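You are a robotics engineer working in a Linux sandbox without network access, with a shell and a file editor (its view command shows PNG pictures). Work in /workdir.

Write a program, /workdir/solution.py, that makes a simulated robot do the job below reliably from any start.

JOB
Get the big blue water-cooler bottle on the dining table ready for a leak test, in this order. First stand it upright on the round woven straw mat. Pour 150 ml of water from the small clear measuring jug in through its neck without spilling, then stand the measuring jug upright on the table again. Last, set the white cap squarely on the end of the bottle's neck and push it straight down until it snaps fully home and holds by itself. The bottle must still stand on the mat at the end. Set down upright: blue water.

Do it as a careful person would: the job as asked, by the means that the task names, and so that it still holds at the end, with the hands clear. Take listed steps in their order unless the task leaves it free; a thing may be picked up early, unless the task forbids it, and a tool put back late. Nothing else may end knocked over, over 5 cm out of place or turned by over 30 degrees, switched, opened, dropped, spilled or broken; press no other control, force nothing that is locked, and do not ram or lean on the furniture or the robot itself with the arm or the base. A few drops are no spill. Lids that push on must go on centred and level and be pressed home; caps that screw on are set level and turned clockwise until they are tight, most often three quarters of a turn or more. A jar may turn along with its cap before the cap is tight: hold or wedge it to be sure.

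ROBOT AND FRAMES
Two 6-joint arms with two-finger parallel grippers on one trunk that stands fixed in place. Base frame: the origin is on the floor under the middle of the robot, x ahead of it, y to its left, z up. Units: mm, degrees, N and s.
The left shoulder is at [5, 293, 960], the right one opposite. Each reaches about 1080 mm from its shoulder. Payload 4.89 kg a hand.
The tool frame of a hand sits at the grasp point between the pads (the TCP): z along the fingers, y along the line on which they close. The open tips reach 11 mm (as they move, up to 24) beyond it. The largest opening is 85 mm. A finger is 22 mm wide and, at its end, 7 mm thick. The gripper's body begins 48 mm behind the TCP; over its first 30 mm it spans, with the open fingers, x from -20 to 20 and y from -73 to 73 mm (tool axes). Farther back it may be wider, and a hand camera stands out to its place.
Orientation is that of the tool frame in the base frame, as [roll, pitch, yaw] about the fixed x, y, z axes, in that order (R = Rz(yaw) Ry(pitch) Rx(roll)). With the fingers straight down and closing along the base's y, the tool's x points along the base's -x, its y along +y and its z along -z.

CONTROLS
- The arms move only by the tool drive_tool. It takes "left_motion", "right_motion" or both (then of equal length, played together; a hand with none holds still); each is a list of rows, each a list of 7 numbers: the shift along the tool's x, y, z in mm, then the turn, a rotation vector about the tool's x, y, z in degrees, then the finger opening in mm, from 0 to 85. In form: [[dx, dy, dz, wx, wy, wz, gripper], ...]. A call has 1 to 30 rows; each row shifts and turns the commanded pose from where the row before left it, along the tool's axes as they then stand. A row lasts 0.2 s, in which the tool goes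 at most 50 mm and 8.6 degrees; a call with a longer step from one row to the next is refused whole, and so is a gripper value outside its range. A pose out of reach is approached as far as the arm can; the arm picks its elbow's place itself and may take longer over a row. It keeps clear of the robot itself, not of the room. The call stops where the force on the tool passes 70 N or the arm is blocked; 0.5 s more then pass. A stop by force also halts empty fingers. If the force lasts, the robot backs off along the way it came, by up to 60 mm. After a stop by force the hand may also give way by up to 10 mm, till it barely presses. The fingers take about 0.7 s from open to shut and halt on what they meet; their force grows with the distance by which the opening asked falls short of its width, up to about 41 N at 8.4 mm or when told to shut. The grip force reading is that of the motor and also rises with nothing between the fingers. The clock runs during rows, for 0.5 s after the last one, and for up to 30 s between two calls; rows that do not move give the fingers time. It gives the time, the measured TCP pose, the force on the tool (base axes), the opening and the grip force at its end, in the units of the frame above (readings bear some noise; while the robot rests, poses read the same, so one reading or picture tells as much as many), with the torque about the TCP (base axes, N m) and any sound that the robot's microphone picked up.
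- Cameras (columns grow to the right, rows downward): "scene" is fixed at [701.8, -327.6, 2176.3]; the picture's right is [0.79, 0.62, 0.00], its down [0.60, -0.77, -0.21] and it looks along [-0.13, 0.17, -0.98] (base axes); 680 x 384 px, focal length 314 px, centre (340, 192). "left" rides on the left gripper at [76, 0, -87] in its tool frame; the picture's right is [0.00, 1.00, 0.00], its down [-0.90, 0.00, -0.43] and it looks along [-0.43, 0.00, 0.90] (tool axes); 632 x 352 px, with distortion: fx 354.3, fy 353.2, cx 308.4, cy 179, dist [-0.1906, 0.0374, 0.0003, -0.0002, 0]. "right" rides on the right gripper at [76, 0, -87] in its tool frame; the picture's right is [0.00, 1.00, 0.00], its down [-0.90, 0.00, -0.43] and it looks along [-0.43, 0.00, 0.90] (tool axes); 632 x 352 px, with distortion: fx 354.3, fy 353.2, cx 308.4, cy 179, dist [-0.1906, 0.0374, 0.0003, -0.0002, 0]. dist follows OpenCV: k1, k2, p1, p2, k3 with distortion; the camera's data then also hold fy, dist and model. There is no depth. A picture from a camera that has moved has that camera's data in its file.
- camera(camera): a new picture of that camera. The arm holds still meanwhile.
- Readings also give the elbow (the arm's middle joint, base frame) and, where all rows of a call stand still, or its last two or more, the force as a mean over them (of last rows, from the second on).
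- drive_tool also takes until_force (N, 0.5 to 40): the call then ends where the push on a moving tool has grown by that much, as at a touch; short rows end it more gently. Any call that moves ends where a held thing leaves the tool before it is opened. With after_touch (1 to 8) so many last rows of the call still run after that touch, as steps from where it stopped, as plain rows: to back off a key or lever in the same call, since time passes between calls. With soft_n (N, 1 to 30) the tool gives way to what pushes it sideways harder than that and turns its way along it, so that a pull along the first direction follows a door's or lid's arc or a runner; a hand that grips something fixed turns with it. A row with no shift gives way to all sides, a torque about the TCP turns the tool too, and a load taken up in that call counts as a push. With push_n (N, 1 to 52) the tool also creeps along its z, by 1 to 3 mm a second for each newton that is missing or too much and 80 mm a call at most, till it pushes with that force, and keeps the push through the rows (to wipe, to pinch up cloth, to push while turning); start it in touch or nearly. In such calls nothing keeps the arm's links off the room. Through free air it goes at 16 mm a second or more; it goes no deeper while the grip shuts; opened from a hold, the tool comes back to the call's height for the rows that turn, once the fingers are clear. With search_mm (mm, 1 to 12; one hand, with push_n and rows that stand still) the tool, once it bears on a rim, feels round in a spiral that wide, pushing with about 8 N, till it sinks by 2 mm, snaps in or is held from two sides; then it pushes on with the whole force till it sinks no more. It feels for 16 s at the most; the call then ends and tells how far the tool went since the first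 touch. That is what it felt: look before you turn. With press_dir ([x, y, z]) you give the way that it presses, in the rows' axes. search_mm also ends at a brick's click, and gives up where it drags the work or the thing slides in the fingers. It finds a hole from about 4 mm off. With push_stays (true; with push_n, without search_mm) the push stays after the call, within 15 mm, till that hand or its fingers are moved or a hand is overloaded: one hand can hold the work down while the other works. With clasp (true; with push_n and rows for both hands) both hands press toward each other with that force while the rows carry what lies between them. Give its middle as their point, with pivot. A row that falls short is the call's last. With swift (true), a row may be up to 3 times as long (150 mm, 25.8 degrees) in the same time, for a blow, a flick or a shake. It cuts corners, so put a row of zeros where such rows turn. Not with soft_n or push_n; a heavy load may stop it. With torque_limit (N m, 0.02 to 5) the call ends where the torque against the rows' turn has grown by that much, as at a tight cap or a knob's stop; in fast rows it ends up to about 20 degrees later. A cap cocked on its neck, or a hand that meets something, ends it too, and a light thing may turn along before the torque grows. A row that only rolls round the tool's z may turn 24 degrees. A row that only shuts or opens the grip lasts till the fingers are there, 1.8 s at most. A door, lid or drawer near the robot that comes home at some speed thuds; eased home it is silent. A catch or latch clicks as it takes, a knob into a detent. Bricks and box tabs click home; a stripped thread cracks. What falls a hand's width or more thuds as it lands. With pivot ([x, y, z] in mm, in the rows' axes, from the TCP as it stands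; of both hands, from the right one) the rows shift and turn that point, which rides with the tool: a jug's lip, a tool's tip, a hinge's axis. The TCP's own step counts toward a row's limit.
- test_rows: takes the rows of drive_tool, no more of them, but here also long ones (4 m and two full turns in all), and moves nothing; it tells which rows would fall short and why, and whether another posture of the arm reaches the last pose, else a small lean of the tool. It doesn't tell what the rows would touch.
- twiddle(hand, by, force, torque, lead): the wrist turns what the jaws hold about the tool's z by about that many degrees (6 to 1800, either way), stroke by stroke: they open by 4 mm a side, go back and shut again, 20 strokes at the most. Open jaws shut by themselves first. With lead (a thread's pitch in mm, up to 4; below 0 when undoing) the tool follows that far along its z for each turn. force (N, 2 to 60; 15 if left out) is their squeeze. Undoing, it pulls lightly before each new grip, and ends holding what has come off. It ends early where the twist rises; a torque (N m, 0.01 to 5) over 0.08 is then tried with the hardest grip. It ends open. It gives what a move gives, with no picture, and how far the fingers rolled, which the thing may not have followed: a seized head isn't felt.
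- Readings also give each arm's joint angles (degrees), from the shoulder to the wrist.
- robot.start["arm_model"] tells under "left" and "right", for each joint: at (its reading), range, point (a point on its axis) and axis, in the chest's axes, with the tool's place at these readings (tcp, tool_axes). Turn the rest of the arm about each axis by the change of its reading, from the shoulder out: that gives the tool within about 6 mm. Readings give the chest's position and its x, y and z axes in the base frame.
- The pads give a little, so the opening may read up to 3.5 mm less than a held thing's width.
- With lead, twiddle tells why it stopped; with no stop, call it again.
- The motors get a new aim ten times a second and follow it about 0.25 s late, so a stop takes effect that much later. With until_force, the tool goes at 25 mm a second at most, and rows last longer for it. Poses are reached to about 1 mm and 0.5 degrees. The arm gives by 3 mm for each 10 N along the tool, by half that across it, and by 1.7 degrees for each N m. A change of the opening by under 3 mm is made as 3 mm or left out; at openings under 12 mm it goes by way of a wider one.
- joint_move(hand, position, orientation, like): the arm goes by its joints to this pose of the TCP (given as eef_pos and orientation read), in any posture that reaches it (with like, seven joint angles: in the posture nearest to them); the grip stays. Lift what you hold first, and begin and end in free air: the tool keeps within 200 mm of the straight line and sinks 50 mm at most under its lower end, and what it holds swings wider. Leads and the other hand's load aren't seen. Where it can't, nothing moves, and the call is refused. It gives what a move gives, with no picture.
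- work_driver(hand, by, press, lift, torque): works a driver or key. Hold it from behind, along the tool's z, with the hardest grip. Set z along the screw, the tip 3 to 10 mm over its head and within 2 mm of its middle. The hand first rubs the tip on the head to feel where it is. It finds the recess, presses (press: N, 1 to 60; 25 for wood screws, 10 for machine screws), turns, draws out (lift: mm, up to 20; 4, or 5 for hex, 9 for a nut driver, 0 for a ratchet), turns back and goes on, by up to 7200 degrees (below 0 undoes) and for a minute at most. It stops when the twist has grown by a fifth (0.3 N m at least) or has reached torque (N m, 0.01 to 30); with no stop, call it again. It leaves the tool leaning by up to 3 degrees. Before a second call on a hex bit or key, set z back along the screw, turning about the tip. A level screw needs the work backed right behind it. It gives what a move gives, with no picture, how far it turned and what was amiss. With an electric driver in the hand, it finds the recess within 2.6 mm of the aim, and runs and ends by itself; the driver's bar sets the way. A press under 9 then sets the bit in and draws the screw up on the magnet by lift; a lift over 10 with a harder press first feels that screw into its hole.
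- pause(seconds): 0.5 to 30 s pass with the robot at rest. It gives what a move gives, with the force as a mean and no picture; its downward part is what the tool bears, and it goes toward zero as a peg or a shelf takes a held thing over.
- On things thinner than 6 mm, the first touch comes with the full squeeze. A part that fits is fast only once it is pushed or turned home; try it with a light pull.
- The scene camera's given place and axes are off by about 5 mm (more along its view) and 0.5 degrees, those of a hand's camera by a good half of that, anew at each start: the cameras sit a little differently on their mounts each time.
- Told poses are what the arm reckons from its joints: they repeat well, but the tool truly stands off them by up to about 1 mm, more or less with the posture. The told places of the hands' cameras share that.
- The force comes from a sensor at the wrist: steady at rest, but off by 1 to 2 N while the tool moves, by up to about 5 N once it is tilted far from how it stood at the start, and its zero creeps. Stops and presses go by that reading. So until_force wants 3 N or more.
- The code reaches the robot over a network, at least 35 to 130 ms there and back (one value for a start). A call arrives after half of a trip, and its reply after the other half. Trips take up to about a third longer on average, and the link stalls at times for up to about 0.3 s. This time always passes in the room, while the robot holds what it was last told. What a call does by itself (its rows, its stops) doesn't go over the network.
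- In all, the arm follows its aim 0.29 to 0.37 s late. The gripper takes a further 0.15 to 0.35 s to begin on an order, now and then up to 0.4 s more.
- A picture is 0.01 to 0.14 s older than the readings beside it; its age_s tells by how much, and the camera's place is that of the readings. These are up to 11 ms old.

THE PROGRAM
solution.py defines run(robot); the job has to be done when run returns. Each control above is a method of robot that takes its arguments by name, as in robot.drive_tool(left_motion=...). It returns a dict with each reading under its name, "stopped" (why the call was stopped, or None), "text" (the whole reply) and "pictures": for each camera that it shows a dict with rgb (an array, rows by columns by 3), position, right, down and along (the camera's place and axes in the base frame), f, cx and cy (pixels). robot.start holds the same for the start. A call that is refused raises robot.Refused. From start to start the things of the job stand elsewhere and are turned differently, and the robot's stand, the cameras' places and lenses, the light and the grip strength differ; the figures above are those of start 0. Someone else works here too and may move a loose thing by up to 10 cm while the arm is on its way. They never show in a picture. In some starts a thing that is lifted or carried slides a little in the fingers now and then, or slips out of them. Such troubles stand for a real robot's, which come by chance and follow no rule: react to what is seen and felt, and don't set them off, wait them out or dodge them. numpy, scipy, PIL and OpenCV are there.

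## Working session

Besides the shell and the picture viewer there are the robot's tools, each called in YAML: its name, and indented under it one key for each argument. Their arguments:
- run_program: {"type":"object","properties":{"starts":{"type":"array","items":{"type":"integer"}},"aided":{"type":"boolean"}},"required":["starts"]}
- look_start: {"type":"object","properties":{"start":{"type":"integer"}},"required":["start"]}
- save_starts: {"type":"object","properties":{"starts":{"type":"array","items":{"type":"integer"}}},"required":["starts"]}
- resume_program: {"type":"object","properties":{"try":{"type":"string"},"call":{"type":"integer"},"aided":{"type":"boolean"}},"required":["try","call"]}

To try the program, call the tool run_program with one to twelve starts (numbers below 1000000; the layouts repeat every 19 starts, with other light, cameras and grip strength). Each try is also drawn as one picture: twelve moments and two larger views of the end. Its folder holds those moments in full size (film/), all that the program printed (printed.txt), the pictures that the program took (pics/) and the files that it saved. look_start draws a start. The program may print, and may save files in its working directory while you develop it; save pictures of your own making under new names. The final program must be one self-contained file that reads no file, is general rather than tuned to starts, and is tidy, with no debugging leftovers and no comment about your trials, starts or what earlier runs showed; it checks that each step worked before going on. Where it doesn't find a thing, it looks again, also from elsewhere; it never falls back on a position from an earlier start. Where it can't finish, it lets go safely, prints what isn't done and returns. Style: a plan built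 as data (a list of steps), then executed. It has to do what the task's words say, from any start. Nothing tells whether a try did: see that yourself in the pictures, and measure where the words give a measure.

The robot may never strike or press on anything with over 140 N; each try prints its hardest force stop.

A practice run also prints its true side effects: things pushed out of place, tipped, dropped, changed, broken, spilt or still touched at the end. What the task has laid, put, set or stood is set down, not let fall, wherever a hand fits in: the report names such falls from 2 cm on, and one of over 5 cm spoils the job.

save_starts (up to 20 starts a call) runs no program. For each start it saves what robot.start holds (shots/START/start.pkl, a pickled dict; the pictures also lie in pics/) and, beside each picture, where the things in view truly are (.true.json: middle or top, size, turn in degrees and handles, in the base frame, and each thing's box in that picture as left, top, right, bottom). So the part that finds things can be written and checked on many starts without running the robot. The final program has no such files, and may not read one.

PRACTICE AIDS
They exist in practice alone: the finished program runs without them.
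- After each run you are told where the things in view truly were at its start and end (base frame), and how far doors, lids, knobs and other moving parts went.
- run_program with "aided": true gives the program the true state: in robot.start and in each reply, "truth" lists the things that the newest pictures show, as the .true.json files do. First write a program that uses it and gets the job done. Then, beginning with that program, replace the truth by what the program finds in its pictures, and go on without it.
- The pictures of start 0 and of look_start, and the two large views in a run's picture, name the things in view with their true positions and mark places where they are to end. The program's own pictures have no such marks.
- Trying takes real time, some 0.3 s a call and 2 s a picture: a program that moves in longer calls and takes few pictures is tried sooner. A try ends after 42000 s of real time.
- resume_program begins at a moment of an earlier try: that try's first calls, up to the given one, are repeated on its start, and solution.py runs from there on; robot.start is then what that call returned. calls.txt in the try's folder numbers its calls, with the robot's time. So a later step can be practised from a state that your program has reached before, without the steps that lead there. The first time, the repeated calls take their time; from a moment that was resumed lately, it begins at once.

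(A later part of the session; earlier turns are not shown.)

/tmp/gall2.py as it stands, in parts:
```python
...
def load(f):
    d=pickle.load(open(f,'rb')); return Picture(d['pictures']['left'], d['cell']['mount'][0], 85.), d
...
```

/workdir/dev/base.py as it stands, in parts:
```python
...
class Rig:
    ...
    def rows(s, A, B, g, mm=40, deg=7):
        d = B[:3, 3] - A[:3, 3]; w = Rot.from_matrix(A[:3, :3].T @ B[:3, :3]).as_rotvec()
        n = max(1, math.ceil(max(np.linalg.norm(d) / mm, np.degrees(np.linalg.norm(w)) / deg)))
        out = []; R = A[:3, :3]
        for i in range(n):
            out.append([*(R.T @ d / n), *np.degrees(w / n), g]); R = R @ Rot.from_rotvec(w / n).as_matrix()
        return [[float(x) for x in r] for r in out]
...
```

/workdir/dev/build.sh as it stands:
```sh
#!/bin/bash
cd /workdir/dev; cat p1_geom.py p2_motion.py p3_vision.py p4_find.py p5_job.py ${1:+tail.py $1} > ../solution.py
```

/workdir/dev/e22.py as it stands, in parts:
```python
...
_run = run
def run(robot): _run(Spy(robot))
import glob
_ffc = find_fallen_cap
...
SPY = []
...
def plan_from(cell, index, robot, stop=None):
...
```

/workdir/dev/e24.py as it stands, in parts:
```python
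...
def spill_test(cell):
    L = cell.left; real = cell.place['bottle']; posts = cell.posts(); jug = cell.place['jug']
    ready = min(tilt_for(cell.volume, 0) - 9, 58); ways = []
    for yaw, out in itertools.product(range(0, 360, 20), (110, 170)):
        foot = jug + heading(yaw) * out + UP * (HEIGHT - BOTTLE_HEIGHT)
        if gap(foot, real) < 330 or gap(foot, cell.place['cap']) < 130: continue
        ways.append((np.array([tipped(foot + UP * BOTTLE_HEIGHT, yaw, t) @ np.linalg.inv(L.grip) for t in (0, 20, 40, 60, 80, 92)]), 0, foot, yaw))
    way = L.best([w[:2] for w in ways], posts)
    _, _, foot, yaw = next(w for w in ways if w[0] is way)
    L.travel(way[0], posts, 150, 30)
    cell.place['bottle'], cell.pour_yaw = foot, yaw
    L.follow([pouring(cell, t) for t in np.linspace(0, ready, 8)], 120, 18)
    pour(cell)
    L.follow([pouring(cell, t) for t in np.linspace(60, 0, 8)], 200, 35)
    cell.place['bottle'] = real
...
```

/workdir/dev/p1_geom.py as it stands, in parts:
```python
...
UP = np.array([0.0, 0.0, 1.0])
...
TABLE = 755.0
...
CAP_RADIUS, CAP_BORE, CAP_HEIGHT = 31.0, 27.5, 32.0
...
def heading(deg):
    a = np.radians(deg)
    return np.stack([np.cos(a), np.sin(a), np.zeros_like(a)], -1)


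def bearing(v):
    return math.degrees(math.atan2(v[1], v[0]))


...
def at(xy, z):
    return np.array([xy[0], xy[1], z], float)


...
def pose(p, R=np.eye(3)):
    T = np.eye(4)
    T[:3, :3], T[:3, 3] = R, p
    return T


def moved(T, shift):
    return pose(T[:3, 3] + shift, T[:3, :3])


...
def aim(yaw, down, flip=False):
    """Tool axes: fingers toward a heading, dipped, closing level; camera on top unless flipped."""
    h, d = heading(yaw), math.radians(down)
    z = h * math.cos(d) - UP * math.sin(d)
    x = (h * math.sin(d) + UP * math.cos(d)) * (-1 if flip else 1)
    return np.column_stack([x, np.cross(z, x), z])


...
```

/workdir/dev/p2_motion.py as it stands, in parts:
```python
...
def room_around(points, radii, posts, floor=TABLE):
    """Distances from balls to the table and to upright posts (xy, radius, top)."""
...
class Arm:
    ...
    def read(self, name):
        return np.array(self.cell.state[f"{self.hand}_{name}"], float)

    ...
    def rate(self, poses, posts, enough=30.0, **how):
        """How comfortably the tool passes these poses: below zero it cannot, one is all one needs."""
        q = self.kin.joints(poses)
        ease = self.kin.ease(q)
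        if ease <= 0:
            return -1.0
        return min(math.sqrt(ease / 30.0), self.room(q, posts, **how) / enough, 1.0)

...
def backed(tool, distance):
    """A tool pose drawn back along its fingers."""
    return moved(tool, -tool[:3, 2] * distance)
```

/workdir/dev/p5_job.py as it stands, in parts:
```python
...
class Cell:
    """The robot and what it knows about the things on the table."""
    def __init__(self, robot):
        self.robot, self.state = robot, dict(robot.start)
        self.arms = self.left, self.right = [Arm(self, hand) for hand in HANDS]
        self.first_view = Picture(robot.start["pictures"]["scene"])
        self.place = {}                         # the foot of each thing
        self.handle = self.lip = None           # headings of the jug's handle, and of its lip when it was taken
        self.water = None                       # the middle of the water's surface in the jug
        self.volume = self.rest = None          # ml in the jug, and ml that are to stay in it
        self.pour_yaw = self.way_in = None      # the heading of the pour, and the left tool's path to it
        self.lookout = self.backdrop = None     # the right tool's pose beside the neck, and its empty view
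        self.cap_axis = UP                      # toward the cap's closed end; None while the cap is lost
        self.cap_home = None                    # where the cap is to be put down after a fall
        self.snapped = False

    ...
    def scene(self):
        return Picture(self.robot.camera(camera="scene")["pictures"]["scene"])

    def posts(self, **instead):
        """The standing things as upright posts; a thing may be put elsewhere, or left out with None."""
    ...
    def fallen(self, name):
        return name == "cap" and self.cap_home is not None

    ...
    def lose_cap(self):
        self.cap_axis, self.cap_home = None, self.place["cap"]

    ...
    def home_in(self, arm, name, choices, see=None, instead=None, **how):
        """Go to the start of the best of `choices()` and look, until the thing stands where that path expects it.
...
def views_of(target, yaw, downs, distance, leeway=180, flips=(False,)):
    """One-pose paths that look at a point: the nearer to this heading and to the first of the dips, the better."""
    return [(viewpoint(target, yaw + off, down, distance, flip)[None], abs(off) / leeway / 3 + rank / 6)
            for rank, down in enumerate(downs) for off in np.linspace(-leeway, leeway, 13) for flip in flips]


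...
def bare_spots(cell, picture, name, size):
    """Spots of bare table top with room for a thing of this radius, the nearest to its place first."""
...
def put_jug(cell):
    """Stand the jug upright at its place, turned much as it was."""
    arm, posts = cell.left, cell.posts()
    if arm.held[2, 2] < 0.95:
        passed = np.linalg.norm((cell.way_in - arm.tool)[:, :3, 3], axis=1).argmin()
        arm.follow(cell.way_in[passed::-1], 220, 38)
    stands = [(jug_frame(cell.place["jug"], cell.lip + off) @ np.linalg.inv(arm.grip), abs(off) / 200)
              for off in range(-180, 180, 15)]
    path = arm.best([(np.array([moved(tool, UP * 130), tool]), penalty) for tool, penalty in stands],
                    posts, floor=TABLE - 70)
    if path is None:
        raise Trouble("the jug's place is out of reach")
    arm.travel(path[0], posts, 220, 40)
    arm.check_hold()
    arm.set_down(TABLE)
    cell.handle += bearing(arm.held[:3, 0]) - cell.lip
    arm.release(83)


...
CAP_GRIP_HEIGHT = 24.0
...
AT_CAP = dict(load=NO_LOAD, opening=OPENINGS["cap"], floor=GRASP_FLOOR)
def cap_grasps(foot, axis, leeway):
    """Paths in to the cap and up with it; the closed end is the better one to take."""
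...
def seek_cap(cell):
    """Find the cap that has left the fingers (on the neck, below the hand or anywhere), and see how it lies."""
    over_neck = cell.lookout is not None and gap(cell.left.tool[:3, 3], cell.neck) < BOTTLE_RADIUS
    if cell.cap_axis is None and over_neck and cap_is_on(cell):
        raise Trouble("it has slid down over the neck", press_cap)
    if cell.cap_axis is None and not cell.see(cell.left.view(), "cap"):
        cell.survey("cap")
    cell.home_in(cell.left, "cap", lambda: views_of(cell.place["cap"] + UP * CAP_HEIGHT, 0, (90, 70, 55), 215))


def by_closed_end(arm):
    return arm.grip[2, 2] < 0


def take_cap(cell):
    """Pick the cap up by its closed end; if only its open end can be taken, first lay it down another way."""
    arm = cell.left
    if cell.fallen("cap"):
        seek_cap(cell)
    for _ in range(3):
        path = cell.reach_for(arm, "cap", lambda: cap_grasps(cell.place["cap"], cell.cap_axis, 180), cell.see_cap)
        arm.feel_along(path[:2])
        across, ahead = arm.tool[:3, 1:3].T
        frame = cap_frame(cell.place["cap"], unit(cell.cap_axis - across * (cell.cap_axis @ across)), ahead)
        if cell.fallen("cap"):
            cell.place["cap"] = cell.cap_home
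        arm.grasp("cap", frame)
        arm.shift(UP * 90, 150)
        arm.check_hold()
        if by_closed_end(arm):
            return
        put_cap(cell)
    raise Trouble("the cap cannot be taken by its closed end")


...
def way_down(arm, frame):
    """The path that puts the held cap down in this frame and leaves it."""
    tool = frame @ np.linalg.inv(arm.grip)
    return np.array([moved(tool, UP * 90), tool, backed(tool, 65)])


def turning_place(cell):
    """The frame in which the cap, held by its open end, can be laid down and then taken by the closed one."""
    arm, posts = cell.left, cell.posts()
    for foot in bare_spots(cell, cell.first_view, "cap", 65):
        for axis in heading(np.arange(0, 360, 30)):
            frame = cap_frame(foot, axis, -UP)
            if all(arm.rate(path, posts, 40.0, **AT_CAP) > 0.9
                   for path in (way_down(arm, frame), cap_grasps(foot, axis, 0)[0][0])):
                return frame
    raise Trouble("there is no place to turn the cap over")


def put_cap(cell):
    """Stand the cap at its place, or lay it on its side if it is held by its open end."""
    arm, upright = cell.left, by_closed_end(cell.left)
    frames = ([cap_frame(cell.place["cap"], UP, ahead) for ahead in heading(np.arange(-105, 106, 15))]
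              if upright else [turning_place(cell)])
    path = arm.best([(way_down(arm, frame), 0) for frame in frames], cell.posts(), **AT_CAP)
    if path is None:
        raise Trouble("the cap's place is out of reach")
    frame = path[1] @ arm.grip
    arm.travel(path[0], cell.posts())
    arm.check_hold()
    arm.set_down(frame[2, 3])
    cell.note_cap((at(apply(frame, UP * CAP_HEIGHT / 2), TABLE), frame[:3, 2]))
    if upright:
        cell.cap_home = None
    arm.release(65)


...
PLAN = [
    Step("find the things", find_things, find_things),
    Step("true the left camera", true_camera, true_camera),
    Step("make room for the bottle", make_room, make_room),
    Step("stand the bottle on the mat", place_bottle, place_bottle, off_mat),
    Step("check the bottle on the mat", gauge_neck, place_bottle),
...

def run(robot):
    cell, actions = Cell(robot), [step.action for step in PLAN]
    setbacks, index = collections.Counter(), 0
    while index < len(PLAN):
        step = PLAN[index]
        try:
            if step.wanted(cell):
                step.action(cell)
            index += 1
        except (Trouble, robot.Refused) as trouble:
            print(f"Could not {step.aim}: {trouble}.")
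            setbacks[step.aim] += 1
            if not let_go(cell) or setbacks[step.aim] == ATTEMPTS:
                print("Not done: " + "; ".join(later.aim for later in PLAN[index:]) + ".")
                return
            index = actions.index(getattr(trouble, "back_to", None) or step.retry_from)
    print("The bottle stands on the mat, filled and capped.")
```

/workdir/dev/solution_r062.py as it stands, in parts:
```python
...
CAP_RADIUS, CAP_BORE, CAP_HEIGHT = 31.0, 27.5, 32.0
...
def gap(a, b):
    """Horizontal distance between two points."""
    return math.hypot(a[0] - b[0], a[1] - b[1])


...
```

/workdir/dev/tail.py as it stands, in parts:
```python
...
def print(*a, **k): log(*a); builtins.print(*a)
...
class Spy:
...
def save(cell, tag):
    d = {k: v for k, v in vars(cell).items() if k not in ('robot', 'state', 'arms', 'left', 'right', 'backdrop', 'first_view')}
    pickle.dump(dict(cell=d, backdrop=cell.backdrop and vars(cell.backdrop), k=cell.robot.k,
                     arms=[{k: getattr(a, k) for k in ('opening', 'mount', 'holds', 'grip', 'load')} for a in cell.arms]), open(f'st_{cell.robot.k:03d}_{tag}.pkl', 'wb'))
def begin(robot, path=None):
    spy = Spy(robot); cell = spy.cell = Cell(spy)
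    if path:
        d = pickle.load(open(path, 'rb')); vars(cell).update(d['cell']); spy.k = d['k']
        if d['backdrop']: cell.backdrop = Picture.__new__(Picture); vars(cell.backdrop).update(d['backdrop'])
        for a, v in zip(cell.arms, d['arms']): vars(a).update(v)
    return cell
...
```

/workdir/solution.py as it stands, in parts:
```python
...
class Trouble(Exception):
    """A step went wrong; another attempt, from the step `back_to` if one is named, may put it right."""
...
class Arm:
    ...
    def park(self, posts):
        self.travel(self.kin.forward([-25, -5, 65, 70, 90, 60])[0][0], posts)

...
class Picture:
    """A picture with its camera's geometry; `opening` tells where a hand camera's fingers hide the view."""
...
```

run_program:
  starts: [138,1048,1049,1050,1051,1053,1054,1056,1057,1058,1061,1064]
  aided: true

```text
start 138: the program crashed; ended at 266 s after 108 calls; force stops 0; side effects: none; picture: runs/069_start138/film.png
truly, at the start (base frame, mm): five-gallon water jug middle [657.0, -197.0, 994.0], turned -18.0 degrees; woven place mat middle [559.0, 181.0, 757.0], turned -142.0 degrees; measuring jug middle [735.0, 410.0, 818.0], turned -5.0 degrees; dining table top [650.0, 50.0, 755.0], turned 90.0 degrees
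truly, at the end (base frame, mm): five-gallon water jug middle [560.0, 179.0, 998.0], turned -18.0 degrees; woven place mat middle [559.0, 181.0, 757.0], turned -142.0 degrees; measuring jug middle [731.0, 400.0, 818.0], turned -40.0 degrees; dining table top [650.0, 50.0, 755.0], turned 90.0 degrees; water jug cap middle [560.0, 179.0, 1224.0], turned -48.0 degrees
Could not stand the bottle on the mat: the bottle does not hang in the fingers.
About 150 ml have been poured.
The bottle stands on the mat, filled and capped.
experiment only

start 1048: the program crashed; ended at 247 s after 94 calls; force stops 0; side effects: none; picture: runs/069_start1048/film.png
truly, at the start (base frame, mm): five-gallon water jug middle [664.0, -179.0, 994.0], turned -104.0 degrees; woven place mat middle [641.0, 235.0, 757.0], turned 76.0 degrees; measuring jug middle [535.0, 507.0, 818.0], turned -118.0 degrees; dining table top [650.0, 50.0, 755.0], turned 90.0 degrees
truly, at the end (base frame, mm): five-gallon water jug middle [636.0, 234.0, 998.0], turned -103.0 degrees; woven place mat middle [641.0, 235.0, 757.0], turned 76.0 degrees; measuring jug middle [537.0, 506.0, 818.0], turned -122.0 degrees; dining table top [650.0, 50.0, 755.0], turned 90.0 degrees; water jug cap middle [636.0, 234.0, 1224.0], turned 91.0 degrees
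About 149 ml have been poured.
The bottle stands on the mat, filled and capped.
experiment only

start 1049: the program crashed; ended at 212 s after 90 calls; force stops 0; side effects: water jug/cap tipped; picture: runs/069_start1049/film.png
truly, at the start (base frame, mm): five-gallon water jug middle [544.0, -150.0, 994.0], turned 172.0 degrees; woven place mat middle [575.0, 194.0, 757.0], turned -23.0 degrees; measuring jug middle [487.0, 460.0, 818.0], turned -137.0 degrees; dining table top [650.0, 50.0, 755.0], turned 90.0 degrees
truly, at the end (base frame, mm): five-gallon water jug middle [573.0, 204.0, 998.0], turned 172.0 degrees; woven place mat middle [575.0, 194.0, 757.0], turned -23.0 degrees; measuring jug middle [490.0, 460.0, 818.0], turned -141.0 degrees; dining table top [650.0, 50.0, 755.0], turned 90.0 degrees; water jug cap middle [841.0, 201.0, 771.0], turned -33.0 degrees; white napkin middle [1048.0, 350.0, 756.0], its own corners [[1191.0, 181.0, 757.0], [1216.0, 483.0, 756.0], [913.0, 513.0, 758.0], [893.0, 214.0, 755.0]], 100% lying open
About 149 ml have been poured.
Could not take the cap: the left arm was stopped: stopped in row 9 (left hand): the held thing left the tool; the commanded pose is now the measured one.
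Could not take the cap: the cap is out of the left hand's reach.
Could not take the cap: the cap is out of the left hand's reach.
Could not take the cap: the cap is out of the left hand's reach.
Could not take the cap: the cap is out of the left hand's reach.
Not done: take the cap; bring the cap to the neck; set the cap on the neck; press the cap home; check the capped bottle.
experiment only

start 1050: the program crashed; ended at 247 s after 96 calls; force stops 0; side effects: none; picture: runs/069_start1050/film.png
truly, at the start (base frame, mm): five-gallon water jug middle [657.0, -197.0, 994.0], turned -18.0 degrees; woven place mat middle [559.0, 181.0, 757.0], turned -142.0 degrees; measuring jug middle [735.0, 410.0, 818.0], turned -5.0 degrees; dining table top [650.0, 50.0, 755.0], turned 90.0 degrees
truly, at the end (base frame, mm): five-gallon water jug middle [556.0, 174.0, 998.0], turned -18.0 degrees; woven place mat middle [559.0, 181.0, 757.0], turned -142.0 degrees; measuring jug middle [736.0, 410.0, 818.0], turned -9.0 degrees; dining table top [650.0, 50.0, 755.0], turned 90.0 degrees; water jug cap middle [556.0, 174.0, 1224.0], turned -45.0 degrees
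About 145 ml have been poured.
The bottle stands on the mat, filled and capped.
experiment only

start 1051: the program crashed; ended at 201 s after 80 calls; force stops 0; side effects: none; picture: runs/069_start1051/film.png
truly, at the start (base frame, mm): five-gallon water jug middle [568.0, -312.0, 994.0], turned 95.0 degrees; woven place mat middle [766.0, 38.0, 757.0], turned -27.0 degrees; measuring jug middle [535.0, 363.0, 818.0], turned 128.0 degrees; dining table top [650.0, 100.0, 755.0], turned 90.0 degrees
truly, at the end (base frame, mm): five-gallon water jug middle [769.0, 36.0, 998.0], turned 95.0 degrees; woven place mat middle [766.0, 38.0, 757.0], turned -27.0 degrees; measuring jug middle [538.0, 369.0, 818.0], turned 129.0 degrees; dining table top [650.0, 100.0, 755.0], turned 90.0 degrees; water jug cap middle [769.0, 36.0, 1224.0], turned 90.0 degrees
About 150 ml have been poured.
The bottle stands on the mat, filled and capped.
experiment only

start 1053: the program crashed; ended at 234 s after 92 calls; force stops 0; side effects: none; picture: runs/069_start1053/film.png
truly, at the start (base frame, mm): five-gallon water jug middle [701.0, -328.0, 994.0], turned 4.0 degrees; woven place mat middle [572.0, 167.0, 757.0], turned 36.0 degrees; measuring jug middle [474.0, 538.0, 818.0], turned 99.0 degrees; dining table top [650.0, 0.0, 755.0], turned 90.0 degrees
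truly, at the end (base frame, mm): five-gallon water jug middle [573.0, 164.0, 998.0], turned 4.0 degrees; woven place mat middle [572.0, 167.0, 757.0], turned 36.0 degrees; measuring jug middle [477.0, 537.0, 818.0], turned 101.0 degrees; dining table top [650.0, 0.0, 755.0], turned 90.0 degrees; water jug cap middle [573.0, 164.0, 1224.0], turned 73.0 degrees
About 152 ml have been poured.
The bottle stands on the mat, filled and capped.
experiment only

start 1054: the program crashed; ended at 197 s after 80 calls; force stops 0; side effects: none; picture: runs/069_start1054/film.png
truly, at the start (base frame, mm): five-gallon water jug middle [640.0, -276.0, 994.0], turned 51.0 degrees; woven place mat middle [566.0, 123.0, 757.0], turned 10.0 degrees; measuring jug middle [577.0, 513.0, 818.0], turned -82.0 degrees; dining table top [650.0, 100.0, 755.0], turned 90.0 degrees
truly, at the end (base frame, mm): five-gallon water jug middle [562.0, 121.0, 998.0], turned 51.0 degrees; woven place mat middle [566.0, 123.0, 757.0], turned 10.0 degrees; measuring jug middle [580.0, 510.0, 818.0], turned -85.0 degrees; water jug cap middle [562.0, 121.0, 1224.0], turned 90.0 degrees
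About 151 ml have been poured.
The bottle stands on the mat, filled and capped.
experiment only

start 1056: the program crashed; ended at 202 s after 81 calls; force stops 0; side effects: none; picture: runs/069_start1056/film.png
truly, at the start (base frame, mm): five-gallon water jug middle [617.0, -366.0, 994.0], turned 98.0 degrees; woven place mat middle [624.0, 80.0, 757.0], turned 115.0 degrees; measuring jug middle [547.0, 374.0, 818.0], turned 144.0 degrees; dining table top [700.0, 50.0, 755.0], turned 90.0 degrees
truly, at the end (base frame, mm): five-gallon water jug middle [617.0, 86.0, 998.0], turned 97.0 degrees; woven place mat middle [624.0, 80.0, 757.0], turned 115.0 degrees; measuring jug middle [549.0, 380.0, 818.0], turned 144.0 degrees; water jug cap middle [617.0, 86.0, 1224.0], turned 75.0 degrees
About 149 ml have been poured.
The bottle stands on the mat, filled and capped.
experiment only

start 1057: the program crashed; ended at 197 s after 80 calls; force stops 0; side effects: none; picture: runs/069_start1057/film.png
truly, at the start (base frame, mm): five-gallon water jug middle [721.0, -367.0, 994.0], turned 85.0 degrees; woven place mat middle [551.0, 124.0, 757.0], turned 102.0 degrees; measuring jug middle [756.0, 503.0, 818.0], turned 133.0 degrees; dining table top [650.0, 50.0, 755.0], turned 90.0 degrees
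truly, at the end (base frame, mm): five-gallon water jug middle [556.0, 120.0, 998.0], turned 85.0 degrees; woven place mat middle [551.0, 124.0, 757.0], turned 102.0 degrees; measuring jug middle [758.0, 503.0, 818.0], turned 141.0 degrees; dining table top [650.0, 50.0, 755.0], turned 90.0 degrees; water jug cap middle [556.0, 120.0, 1224.0], turned 89.0 degrees
About 149 ml have been poured.
The bottle stands on the mat, filled and capped.
experiment only

start 1058: the program crashed; ended at 235 s after 94 calls; force stops 0; side effects: none; picture: runs/069_start1058/film.png
truly, at the start (base frame, mm): five-gallon water jug middle [678.0, -230.0, 994.0], turned -154.0 degrees; woven place mat middle [542.0, 144.0, 757.0], turned -24.0 degrees; measuring jug middle [774.0, 431.0, 818.0], turned -167.0 degrees; dining table top [650.0, 50.0, 755.0], turned 90.0 degrees
truly, at the end (base frame, mm): five-gallon water jug middle [540.0, 143.0, 998.0], turned -154.0 degrees; woven place mat middle [542.0, 144.0, 757.0], turned -24.0 degrees; measuring jug middle [771.0, 427.0, 818.0], turned -173.0 degrees; dining table top [650.0, 50.0, 755.0], turned 90.0 degrees; water jug cap middle [540.0, 143.0, 1224.0], turned 133.0 degrees
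About 151 ml have been poured.
The bottle stands on the mat, filled and capped.
experiment only

start 1061: the program crashed; ended at 235 s after 93 calls; force stops 0; side effects: none; picture: runs/069_start1061/film.png
truly, at the start (base frame, mm): five-gallon water jug middle [658.0, -212.0, 994.0], turned 131.0 degrees; woven place mat middle [589.0, 256.0, 757.0], turned -115.0 degrees; measuring jug middle [853.0, 454.0, 818.0], turned 39.0 degrees; dining table top [700.0, 50.0, 755.0], turned 90.0 degrees
truly, at the end (base frame, mm): five-gallon water jug middle [584.0, 257.0, 998.0], turned 131.0 degrees; woven place mat middle [589.0, 256.0, 757.0], turned -115.0 degrees; measuring jug middle [856.0, 452.0, 818.0], turned 42.0 degrees; dining table top [700.0, 50.0, 755.0], turned 90.0 degrees; water jug cap middle [584.0, 257.0, 1224.0], turned 75.0 degrees
About 152 ml have been poured.
The bottle stands on the mat, filled and capped.
experiment only

start 1064: the program crashed; ended at 207 s after 82 calls; force stops 0; side effects: none; picture: runs/069_start1064/film.png
truly, at the start (base frame, mm): five-gallon water jug middle [666.0, -368.0, 994.0], turned -11.0 degrees; woven place mat middle [595.0, 107.0, 757.0], turned -166.0 degrees; measuring jug middle [739.0, 502.0, 818.0], turned 59.0 degrees; dining table top [650.0, 50.0, 755.0], turned 90.0 degrees
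truly, at the end (base frame, mm): five-gallon water jug middle [594.0, 114.0, 998.0], turned -11.0 degrees; woven place mat middle [595.0, 107.0, 757.0], turned -166.0 degrees; measuring jug middle [740.0, 503.0, 818.0], turned 62.0 degrees; dining table top [650.0, 50.0, 755.0], turned 90.0 degrees; water jug cap middle [594.0, 114.0, 1224.0], turned 90.0 degrees
About 151 ml have been poured.
The bottle stands on the mat, filled and capped.
experiment only
```

```bash
cd /workdir; cut -c1-200 runs/069_start1049/log.txt | tail -16; echo; grep -B3 -A3 "does not hang" runs/069_start138/log.txt | cut -c1-200; ls runs/069_start1049/*.pkl | tail -12; grep -h "slide" runs/069_*/log.txt | awk '{printf "%s/%s ", $2, $4}'
```

```text
      slide 10.0 true 12
      motion (5, 28, 2) (array([-2.1,  0.9,  3.2]), array([-0.5, -1.3,  0. ])) cpu 0.15
bring_jug call 62 t 156.5 wall 507 {'bottle': [-1.3, -0.7], 'mat': [-0.3, -1.6]}
    slip [-0.  -0.4 17.5] [ 0. -0. -0.]
pour call 62 t 156.5 wall 507 {'bottle': [-1.3, -0.7], 'mat': [-0.3, -1.6]}
       169.1 ["stopped in row 14 (left hand): the force on the tool changed by as much as was asked; the commanded pose now lies on the row's line, as far along as the tool got"]
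put_jug call 68 t 172.7 wall 735 {'bottle': [-1.3, -0.7], 'mat': [-0.3, -1.6], 'jug': [-159.4, 306.3]}
About 149 ml have been poured.
check_amount call 72 t 181.1 wall 749 {'bottle': [-1.3, -0.7], 'mat': [-0.3, -1.6], 'cap': [-0.6, 2.0], 'jug': [-1.2, -1.0]}
       194.4 ['stopped in row 9 (left hand): the held thing left the tool; the commanded pose is now the measured one']
Could not take the cap: the left arm was stopped: stopped in row 9 (left hand): the held thing left the tool; the commanded pose is now the measured one.
Could not take the cap: the cap is out of the left hand's reach.
Could not take the cap: the cap is out of the left hand's reach.
Could not take the cap: the cap is out of the left hand's reach.
Could not take the cap: the cap is out of the left hand's reach.
Not done: take the cap; bring the cap to the neck; set the cap on the neck; press the cap home; check the capped bottle.

       71.2 ["stopped in row 4 (left hand): the force on the tool changed by as much as was asked; the commanded pose now lies on the row's line, as far along as the tool got"]
make_room call 28 t 74.7 wall 141 {'bottle': [-12.1, -12.7], 'mat': [0.5, -2.3], 'cap': [-30.5, 298.9], 'jug': [-0.6, -1.1]}
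       97.9 ["stopped in row 3 (right hand): the force on the tool changed by as much as was asked; the commanded pose now lies on the row's line, as far along as the tool got"]
Could not stand the bottle on the mat: the bottle does not hang in the fingers.
       99.0 ["stopped in row 3 (right hand): the force on the tool changed by as much as was asked; the commanded pose now lies on the row's line, as far along as the tool got"]
       137.3 ["stopped in row 12 (right hand): the force on the tool changed by as much as was asked; the commanded pose now lies on the row's line, as far along as the tool got"]
place_bottle call 54 t 141.2 wall 264 {'bottle': [2.6, 2.1], 'mat': [0.2, -2.8], 'jug': [-0.6, -1.1]}
runs/069_start1049/v20_left_take_jug.pkl
runs/069_start1049/v21_right_bring_jug.pkl
runs/069_start1049/v22_left_bring_jug.pkl
runs/069_start1049/v23_right_bring_jug.pkl
runs/069_start1049/v24_left_check_amount.pkl
runs/069_start1049/v25_left_check_amount.pkl
runs/069_start1049/v26_left_take_cap.pkl
runs/069_start1049/v27_left_take_cap.pkl
runs/069_start1049/v28_left_take_cap.pkl
runs/069_start1049/v29_left_take_cap.pkl
runs/069_start1049/v30_left_take_cap.pkl
runs/069_start1049/v31_left_take_cap.pkl
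1.0/0 -0.0/0 9.0/12 10.0/12 -1.0/0 3.0/0 1.0/1 -1.0/1 -3.0/1 -2.0/1 -0.0/0 1.0/0 -4.0/0 -1.0/0 -3.0/1 -0.0/3 1.0/0 -0.0/0 -0.0/0 -0.0/1 -2.0/0 -3.0/0 -0.0/1 -3.0/1 
```

View /workdir/runs/069_start1049/film.png

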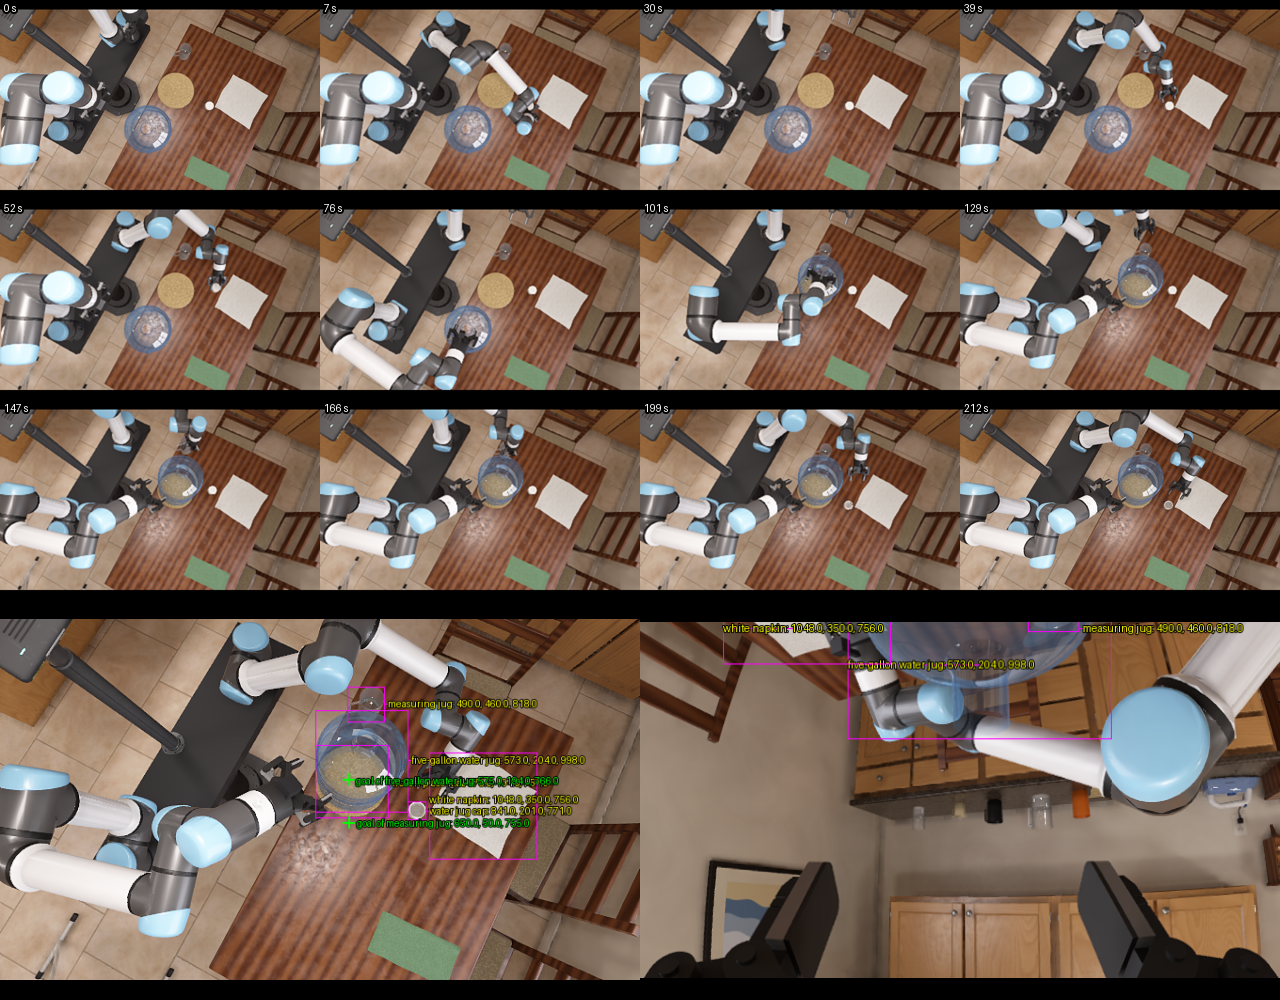

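```bash
cd /workdir; cat > /tmp/reach.py <<'E'
import sys, glob, pickle, numpy as np, os
src=''.join(open('/workdir/dev/'+f).read() for f in ('p1_geom.py','p2_motion.py','p3_vision.py','p4_find.py','p5_job.py'))
exec(src); np.set_printoptions(precision=2,suppress=True,linewidth=200)
class R: pass
def mk(n):
    r=R(); r.start=pickle.load(open(f'/workdir/shots/{n}/start.pkl','rb')); c=Cell(r)
    tr=__import__('json').load(open(f'/workdir/shots/{n}/pics/000_scene.true.json')); tr=tr if isinstance(tr,list) else tr.get('things',tr)
    g=lambda k:[t for t in tr if k in t['name']][0]
    c.place['bottle']=at(g('mat')['centre'],TABLE+4); t=g('measuring'); c.place['jug']=at(np.array(t['centre'])-21*heading(t['yaw']),TABLE); c.handle=t['yaw']
    top=g('table'); tc=top.get('centre',top.get('top')); return c, at([tc[0]+200,tc[1]+150],TABLE)
def anyway(foot,axis):
    if abs(axis[2])<0.5:
        tools=[pose(foot+UP*CAP_RADIUS,aim(bearing(e),d,fl)) for e in (axis,-axis) for d in (90,75,60,45) for fl in (False,True)]
    else: tools=[pose(foot+UP*CAP_GRIP_HEIGHT,aim(y,d,fl)) for y in range(-180,180,15) for d,fl in ((75,False),(60,False),(45,False),(90,False))]
    return [(np.array([backed(t,65),t,moved(t,UP*90)]),0) for t in tools]
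def best(arm,ch,posts):
    b=-1
    for p,_ in ch:
        b=max(b,arm.rate(p,posts,alone=True,**AT_CAP))
        if b>0.6: break
    return b
def one(n):
    c,home=mk(n); posts=c.posts(); rng=np.random.default_rng(n); out=[]
    cases=[(at([841,201],TABLE),-UP)] if n==1011 else []
    while len(cases)<18:
        f=home+np.r_[rng.normal(0,90,2),0]
        if f[0]>home[0]+150 or room_around(f[None]+UP*16,33.,posts,0).min()<0: continue
        cases.append((f,[UP,-UP,heading(rng.uniform(0,360))][len(cases)%3]))
    for f,a in cases:
        out.append([a[2],best(c.left,cap_grasps(f,a,180),posts),best(c.left,anyway(f,a),posts),best(c.right,anyway(f,a),posts)])
    return out
if __name__=='__main__':
    from multiprocessing import Pool
    print(one(4)[:1]) if 0 else 0
    c,_=mk(4); c.place['bottle']=at([573,204],TABLE+4); f=at([841,201],TABLE); P=c.posts()
    print('1049',best(c.left,cap_grasps(f,-UP,180),P),best(c.left,anyway(f,-UP),P),best(c.right,anyway(f,-UP),P))
    with Pool(4) as P: A=np.concatenate(P.map(one,range(19)))
    for z in (1,-1,0):
        m=np.abs(A[:,0]-z)<.1; ok=A[m,1:]>0.35
        print(z,m.sum(),'now',ok[:,0].mean().round(2),'+left any',ok[:,:2].any(1).mean().round(2),'+right',ok.any(1).mean().round(2),'now+right only',ok[:,[0,2]].any(1).mean().round(2))
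E
head -c 300 shots/4/pics/000_scene.true.json; echo; OMP_NUM_THREADS=1 timeout 570 python3 /tmp/reach.py
```

```text
{"time_s": 0.0, "things": [{"name": "five-gallon water jug", "centre": [544.0, -150.0, 994.0], "size": [270.0, 257.0, 478.0], "yaw": 172.0, "tilt": 0, "foot_top_z": [755.0, 1233.0], "box": [306, 204, 431, 331]}, {"name": "woven place mat", "centre": [575.0, 194.0, 757.0], "size": [280.0, 280.0, 4.0]
1049 0.3018686869894386 0.24137553494173242 0.8428407890437285
1 114 now 0.6 +left any 0.61 +right 0.86 now+right only 0.85
-1 114 now 0.61 +left any 0.63 +right 0.87 now+right only 0.86
0 114 now 0.32 +left any 0.41 +right 0.54 now+right only 0.46
```

```bash
cd /workdir; cat > /tmp/reach2.py <<'E'
exec(open('/tmp/reach.py').read().split("def best")[0])
def best(arm,ch,posts,enough):
    b=-1
    for p,_ in ch:
        b=max(b,arm.rate(p,posts,enough,alone=True,**AT_CAP))
        if b>0.36: break
    return b
def more(foot,axis):
    if abs(axis[2])<0.5:
        middle, off = foot + UP * CAP_RADIUS, CAP_GRIP_HEIGHT - CAP_HEIGHT / 2
        tools=[pose(middle+e*off,aim(bearing(-e)+o,d,True)) for e in (axis,-axis) for d in (45,55,65,75) for o in (0,-12,12)]
    else:
        dips=[(45,False),(58,False),(35,False),(25,False),(68,False)] if axis[2]>0 else [(35, False), (25, False), (55, True), (65, True),(45,False),(45,True),(75,True)]
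        tools=[pose(foot+UP*(24 if axis[2]>0 else 29),aim(y,*d)) for y in range(-180,180,10) for d in dips]
    return [(np.array([backed(t,45),t,moved(t,UP*90)]),0) for t in tools]
def one(n):
    c,home=mk(n); posts=c.posts(); rng=np.random.default_rng(n); out=[]; cases=[]
    while len(cases)<18:
        f=home+np.r_[rng.normal(0,90,2),0]
        if f[0]>home[0]+150 or room_around(f[None]+UP*16,33.,posts,0).min()<0: continue
        cases.append((f,[UP,-UP,heading(rng.uniform(0,360))][len(cases)%3]))
    for f,a in cases:
        g=cap_grasps(f,a,180); m=more(f,a)
        out.append([a[2],best(c.left,g,posts,30),best(c.left,g,posts,10),best(c.left,m,posts,30),best(c.left,m,posts,10),best(c.left,m,[],10)])
    return out
if __name__=='__main__':
    from multiprocessing import Pool
    with Pool(4) as P: A=np.concatenate(P.map(one,range(19)))
    for z in (1,-1,0):
        m=np.abs(A[:,0]-z)<.1; print(z,'now, now+tight, more, more+tight, no bottle',(A[m,1:]>0.35).mean(0))
E
OMP_NUM_THREADS=1 timeout 570 python3 /tmp/reach2.py; grep -H "^Could not \(take\|bring\) the cap\|^Could not make room\|Not done" runs/061*/printed.txt runs/057*/printed.txt | cut -c1-130
```

```text
1 now, now+tight, more, more+tight, no bottle [0.6  0.63 0.62 0.66 1.  ]
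-1 now, now+tight, more, more+tight, no bottle [0.61 0.67 0.65 0.68 1.  ]
0 now, now+tight, more, more+tight, no bottle [0.32 0.35 0.46 0.49 1.  ]
runs/061_start1008/printed.txt:Could not bring the cap to the neck: the left arm was stopped: stopped in row 8 (left hand): the he
runs/061_start1011/printed.txt:Could not take the cap: the left arm was stopped: stopped in row 8 (left hand): the held thing left
runs/061_start138/printed.txt:Could not make room for the bottle: the left arm was stopped: stopped in row 13 (left hand): the hel
runs/057_start1009/printed.txt:Could not bring the cap to the neck: the left arm was stopped: stopped in row 8 (left hand): the he
```

```bash
cd /workdir; cat > /tmp/reach3.py <<'E'
exec(open('/tmp/reach.py').read().split("def best")[0])
def best(arm,ch,posts,enough=30.):
    b=-1
    for p,_ in ch:
        b=max(b,arm.rate(p,posts,enough,alone=True,**AT_CAP))
        if b>0.8: break
    return b
def one(n):
    c,home=mk(n); posts=c.posts(); rows=[]
    for x in range(1000,400,-70):
        row=''
        for y in range(560,-500,-70):
            f=at([x,y],TABLE)
            if gap(f,c.place['bottle'])<200: row+='o'; continue
            g=cap_grasps(f,UP,180); l=best(c.left,g,posts)>.7; r=best(c.right,g,posts)>.7
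            row+='#' if l and r else 'L' if l else 'r' if r else '.'
        rows.append(row)
    return rows
if __name__=='__main__':
    from multiprocessing import Pool
    with Pool(4) as P: A=P.map(one,range(18))
    for k in range(0,18,6):
        for i in range(len(A[0])): print('   '.join(a[i] for a in A[k:k+6]))
        print()
E
OMP_NUM_THREADS=1 timeout 570 python3 /tmp/reach3.py
```

```text
LLLLL...rrrrrrrr   LLLL....rrrrrrrr   LLLLL...rrrrrrrr   LL......rrrrrrrr   LL......rrrrrrrr   LL......rrrrrrrr
LLLLLL.rrrrrrrrr   LLLL...rrrrrrrrr   LLLLLL.rrrrrrrrr   LLLL...rrrrrrrrr   LLL....rrrrrrrrr   LLL....rrrrrrrrr
LLLLLL#rrrrrrrrr   LLLLL#rrrrrrrrrr   LLLLLL#rrrrrrrrr   LLLLL.rrrrrrrrrr   LLLLLrrrrrrrrrrr   LL..Lrrrrrrrrrrr
...LLLoorrrrrrrr   L...LL#rrrrrrrrr   LLLLLL##rrrrrrrr   LLLoooorrr##rrrr   LLLLLLrrrrrrrrrr   LL...#rrrrrrrrrr
...LLoooorrrrrrr   L..LLooorrrrrrrr   LLLLLLooorrrrrrr   LLLooooor####rrr   LLLLoooorrr##rrr   LL..oooorrrr#rrr
LL.Loooooorr##rr   L..Looooorrrr#rr   LLLLLooooorrrrrr   LLoooooo#######r   LLLooooorr####rr   LL.ooooorrr###rr
LLLLoooooor####r   LLLLoooooor####r   LL...ooooorrr##r   ..oooooo#######r   LL.oooooo######r   LLLoooooor#####r
LL#Loooooo#####r   LLLLoooooo#####r   LL...ooooor####r   ...oooo#########   L..ooooor#######   LLLoooooo#######
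L####oooo#######   LL##ooooor######   L#L..ooooo######   Lr##############   L...oooo########   LLLLoooo########

LLLLLLL..rrrrrrr   LLLLLLL..rrrrrrr   LLL.....rrrrrrrr   LLLL....rrrrrrrr   LLLLL...rrrrrrrr   LLLLLLL.rrrrrrrr
LLLLLLoooorrrrrr   LLLLLLL.rrrrrrrr   LLLL...rrrrrrrrr   LLLLL..rrrrrrrrr   .LLLLL.rrrrrrrrr   LLLLLLL#rrrrrrrr
LLLLLooooorrrrrr   LLLLLLL#rrrrrrrr   LLLLL#rrrrrrrrrr   LLLLLL#rrrrrrrrr   ..LLLL##rrrrrrrr   LLLLLLL#rrrrrrrr
LLLLLoooooorrrrr   LLLLLLL##rrrrrrr   LLLLLLrrrrrrrrrr   LLLLLL#rrrrrrrrr   ..LLLL##rrrrrrrr   LLLLLLooorrrrrrr
LLLLLoooooo##rrr   LLLLLLLooorrrrrr   LLLLoooorrrr#rrr   LLLLLoooorrrrrrr   LLLLLLooorrrrrrr   LLLLLooooorrrrrr
LLLLL#oooo####rr   LLLLLLooooorrrrr   LLLoooooorr###rr   LLLLooooorrr##rr   LLLLLooooorrrrrr   LLLLLooooor###rr
LLL..##oo######r   LL.LLoooooorr#rr   LLLoooooor#####r   ...Loooooor####r   LLLLLoooooorr##r   LL...ooooor####r
LL..L###########   LL..Loooooor###r   ...oooooo#######   ..LLooooor#####r   LL#LLoooooor###r   LL..Looooo#####r
L#rr############   LL..LLoooor#####   ...Loooo########   L###Loooo#######   L####ooooor#####   L#r###oo########

LLLL....rrrrrrrr   LL......rrrrrrrr   LL......rrrrrrrr   LLLLL...rrrrrrrr   ........rrrrrrrr   LL......rrrrrrrr
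LLLL...rrrrrrrrr   LL.....rrrrrrrrr   L......rrrrrrrrr   LLLLLL.rrrrrrrrr   L......rrrrrrrrr   LL.....rrrrrrrrr
L...LL#rrrrrrrrr   L....#rrrrrrrrrr   L...L#rrrrrrrrrr   L.L.LL#rrrrrrrrr   L....rrrrrrrrrrr   LLLLLrrrrrrrrrrr
....LL#rrrrrrrrr   L....#rrrrrrrrrr   L...LL#rrrrrrrrr   L..LLLLrrrrrrrrr   L.....rrrr##rrrr   LLLLL#rrrrrrrrrr
...LLooorrrrrrrr   LL..Looorrrrrrrr   L..LLooorrrrrrrr   L...Loooorrrrrrr   LLLoooorr####rrr   LLLLooorrrrrrrrr
LLLLooooorrrr#rr   LLLLooooorrrr#rr   LLLLooooorrr##rr   LLLLoooooorr##rr   LLoooooor######r   L..ooooorrr###rr
LLLLoooooor####r   LLLLooooorr####r   LLLLooooorr####r   LLLLoooooor####r   LLoooooo#######r   L..oooooor#####r
LLLLoooooo#####r   LLLLooooor#####r   LLLLooooor#####r   LL#Loooooo#####r   LLooooo#########   L..oooooo#######
LL##ooooo#######   LLLLooooo#######   LL#Looooo#######   L####oooo#######   LLLoooo#########   LLLooooo########
```

```bash
cd /workdir/dev; cp p5_job.py p5_job_069.py; python3 - <<'E'
def edit(p,pairs):
    s=open(p).read()
    for a,b in pairs:
        assert s.count(a)==1,(a,s.count(a)); s=s.replace(a,b)
    open(p,'w').write(s)
edit('p5_job.py',[
('''        self.first_view = Picture(robot.start["pictures"]["scene"])
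''','''        self.table_view = Picture(robot.start["pictures"]["scene"])
'''),
('''    """Find the cap that has left the fingers (on the neck, below the hand or anywhere), and see how it lies."""
''','''    """Find the cap that has left the fingers (on the neck, below the hand or anywhere), and see how it lies."""
    def views():
        return views_of(cell.place["cap"] + UP * CAP_HEIGHT, 0, (90, 70, 55), 215)

'''),
('''    cell.home_in(cell.left, "cap", lambda: views_of(cell.place["cap"] + UP * CAP_HEIGHT, 0, (90, 70, 55), 215))
''','''    cell.home_in(cell.right if cell.left.best(views(), cell.posts()) is None else cell.left, "cap", views)


def hand_for_cap(cell):
    """The left hand; or the right one, to fetch the cap from behind the bottle to where both hands reach."""
    def can_take(arm, foot, axis, least):
        posts = cell.posts(cap=None)
        return any(arm.rate(path, posts, 40.0, **AT_CAP) > least for path, _ in cap_grasps(foot, axis, 180))

    for arm in (cell.right, cell.left):
        if can_take(cell.left, cell.place["cap"], cell.cap_axis, 0.36):
            return cell.left
        arm.park(cell.posts())
    cell.table_view = cell.scene()
    for spot in bare_spots(cell, cell.table_view, "cap", 65):
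        if all(can_take(arm, spot, UP, 0.9) for arm in cell.arms):
            cell.cap_home = spot
            return cell.right
    raise Trouble("there is no place for the cap that both hands reach")
'''),
('''    """Pick the cap up by its closed end; if only its open end can be taken, first lay it down another way."""
    arm = cell.left
    if cell.fallen("cap"):
        seek_cap(cell)
    for _ in range(3):
''','''    """Get the cap into the left hand by its closed end; till that can be done, take it and lay it down anew."""
    if cell.fallen("cap"):
        seek_cap(cell)
    for _ in range(4):
        arm = hand_for_cap(cell)
'''),
('''        if by_closed_end(arm):
            return
''','''        if arm is cell.left and by_closed_end(arm):
            return
'''),
('''def turning_place(cell):
''','''def turning_place(cell, arm):
'''),
('''    arm, posts = cell.left, cell.posts()
    for foot in bare_spots(cell, cell.first_view, "cap", 65):
''','''    posts = cell.posts()
    for foot in bare_spots(cell, cell.table_view, "cap", 65):
'''),
('''            if all(arm.rate(path, posts, 40.0, **AT_CAP) > 0.9
                   for path in (way_down(arm, frame), cap_grasps(foot, axis, 0)[0][0])):
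''','''            if (arm.rate(way_down(arm, frame), posts, 40.0, **AT_CAP) > 0.9
                    and cell.left.rate(cap_grasps(foot, axis, 0)[0][0], posts, 40.0, alone=True, **AT_CAP) > 0.9):
'''),
('''    arm, upright = cell.left, by_closed_end(cell.left)
''','''    arm = cell.left if cell.left.holds == "cap" else cell.right
    upright = by_closed_end(arm)
'''),
('''[turning_place(cell)])''','''[turning_place(cell, arm)])'''),
])
E
grep -n first_view p*.py tail.py | grep -v _069; sed -i "s/'backdrop', 'first_view')/'backdrop', 'first_view', 'table_view')/" tail.py
python3 - <<'E'
e=open('/workdir/dev/e22.py').read()
head=e[:e.index('def run(robot):\n    if')].replace("def run(robot): _run(Spy(robot))\n","")
open('/workdir/dev/e29.py','w').write(head+'''def run(robot):
    src, tag = open('/workdir/dev/par.txt').read().split()
    if 'scene' not in robot.start.get('pictures', {}):
        robot.start['pictures'] = pickle.load(open(glob.glob(f'/workdir/runs/{src}/v01_scene*')[0], 'rb'))['pictures']
    names = [s.action.__name__ for s in PLAN]
    cell = begin(robot, sorted(glob.glob(f'/workdir/runs/{src}/st_*_{tag}.pkl'))[0]); SPY.append(cell.robot)
    cell.left.opening = 80.0
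    cell.lose_cap()
    plan_from(cell, names.index('take_cap'), robot)
    raise SystemExit('experiment only')
''')
E
echo "069_start1049 check_amount" > par.txt; ./build.sh e29.py; python3 -m py_compile ../solution.py && echo ok; sed -n 72,90p ../runs/069_start1049/calls.txt | tr '\n' ';'
```

```text
tail.py:48:    d = {k: v for k, v in vars(cell).items() if k not in ('robot', 'state', 'arms', 'left', 'right', 'backdrop', 'first_view')}
ok
72 181.1 s camera;73 184.9 s drive_tool;74 185.0 s camera;75 188.9 s drive_tool;76 190.9 s drive_tool;77 192.0 s pause;78 194.4 s drive_tool;79 196.0 s pause;80 197.3 s drive_tool;81 199.4 s drive_tool;82 199.5 s camera;83 202.8 s drive_tool;84 202.9 s camera;85 205.7 s drive_tool;86 205.8 s camera;87 208.6 s drive_tool;88 208.7 s camera;89 211.5 s drive_tool;90 211.5 s camera;
```

```bash
cd /workdir; cat dev/par.txt; grep -c "def hand_for_cap" solution.py; tail -9 solution.py
```

```text
069_start1049 check_amount
1
    src, tag = open('/workdir/dev/par.txt').read().split()
    if 'scene' not in robot.start.get('pictures', {}):
        robot.start['pictures'] = pickle.load(open(glob.glob(f'/workdir/runs/{src}/v01_scene*')[0], 'rb'))['pictures']
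    names = [s.action.__name__ for s in PLAN]
    cell = begin(robot, sorted(glob.glob(f'/workdir/runs/{src}/st_*_{tag}.pkl'))[0]); SPY.append(cell.robot)
    cell.left.opening = 80.0
    cell.lose_cap()
    plan_from(cell, names.index('take_cap'), robot)
    raise SystemExit('experiment only')
```

resume_program:
  try: "069_start1049"
  call: 81
  aided: true

```text
start 1049: the program crashed; ended at 232 s after 11 calls; force stops 0; side effects: water jug/cap tipped; picture: runs/070_start1049/film.png
truly, at the start (base frame, mm): five-gallon water jug middle [544.0, -150.0, 994.0], turned 172.0 degrees; woven place mat middle [575.0, 194.0, 757.0], turned -23.0 degrees; measuring jug middle [487.0, 460.0, 818.0], turned -137.0 degrees; dining table top [650.0, 50.0, 755.0], turned 90.0 degrees
truly, at the end (base frame, mm): five-gallon water jug middle [573.0, 204.0, 998.0], turned 172.0 degrees; woven place mat middle [575.0, 194.0, 757.0], turned -23.0 degrees; measuring jug middle [490.0, 460.0, 818.0], turned -141.0 degrees; dining table top [650.0, 50.0, 755.0], turned 90.0 degrees
Could not take the cap: there is no place for the cap that both hands reach.
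Could not take the cap: there is no place for the cap that both hands reach.
Not done
experiment only
```

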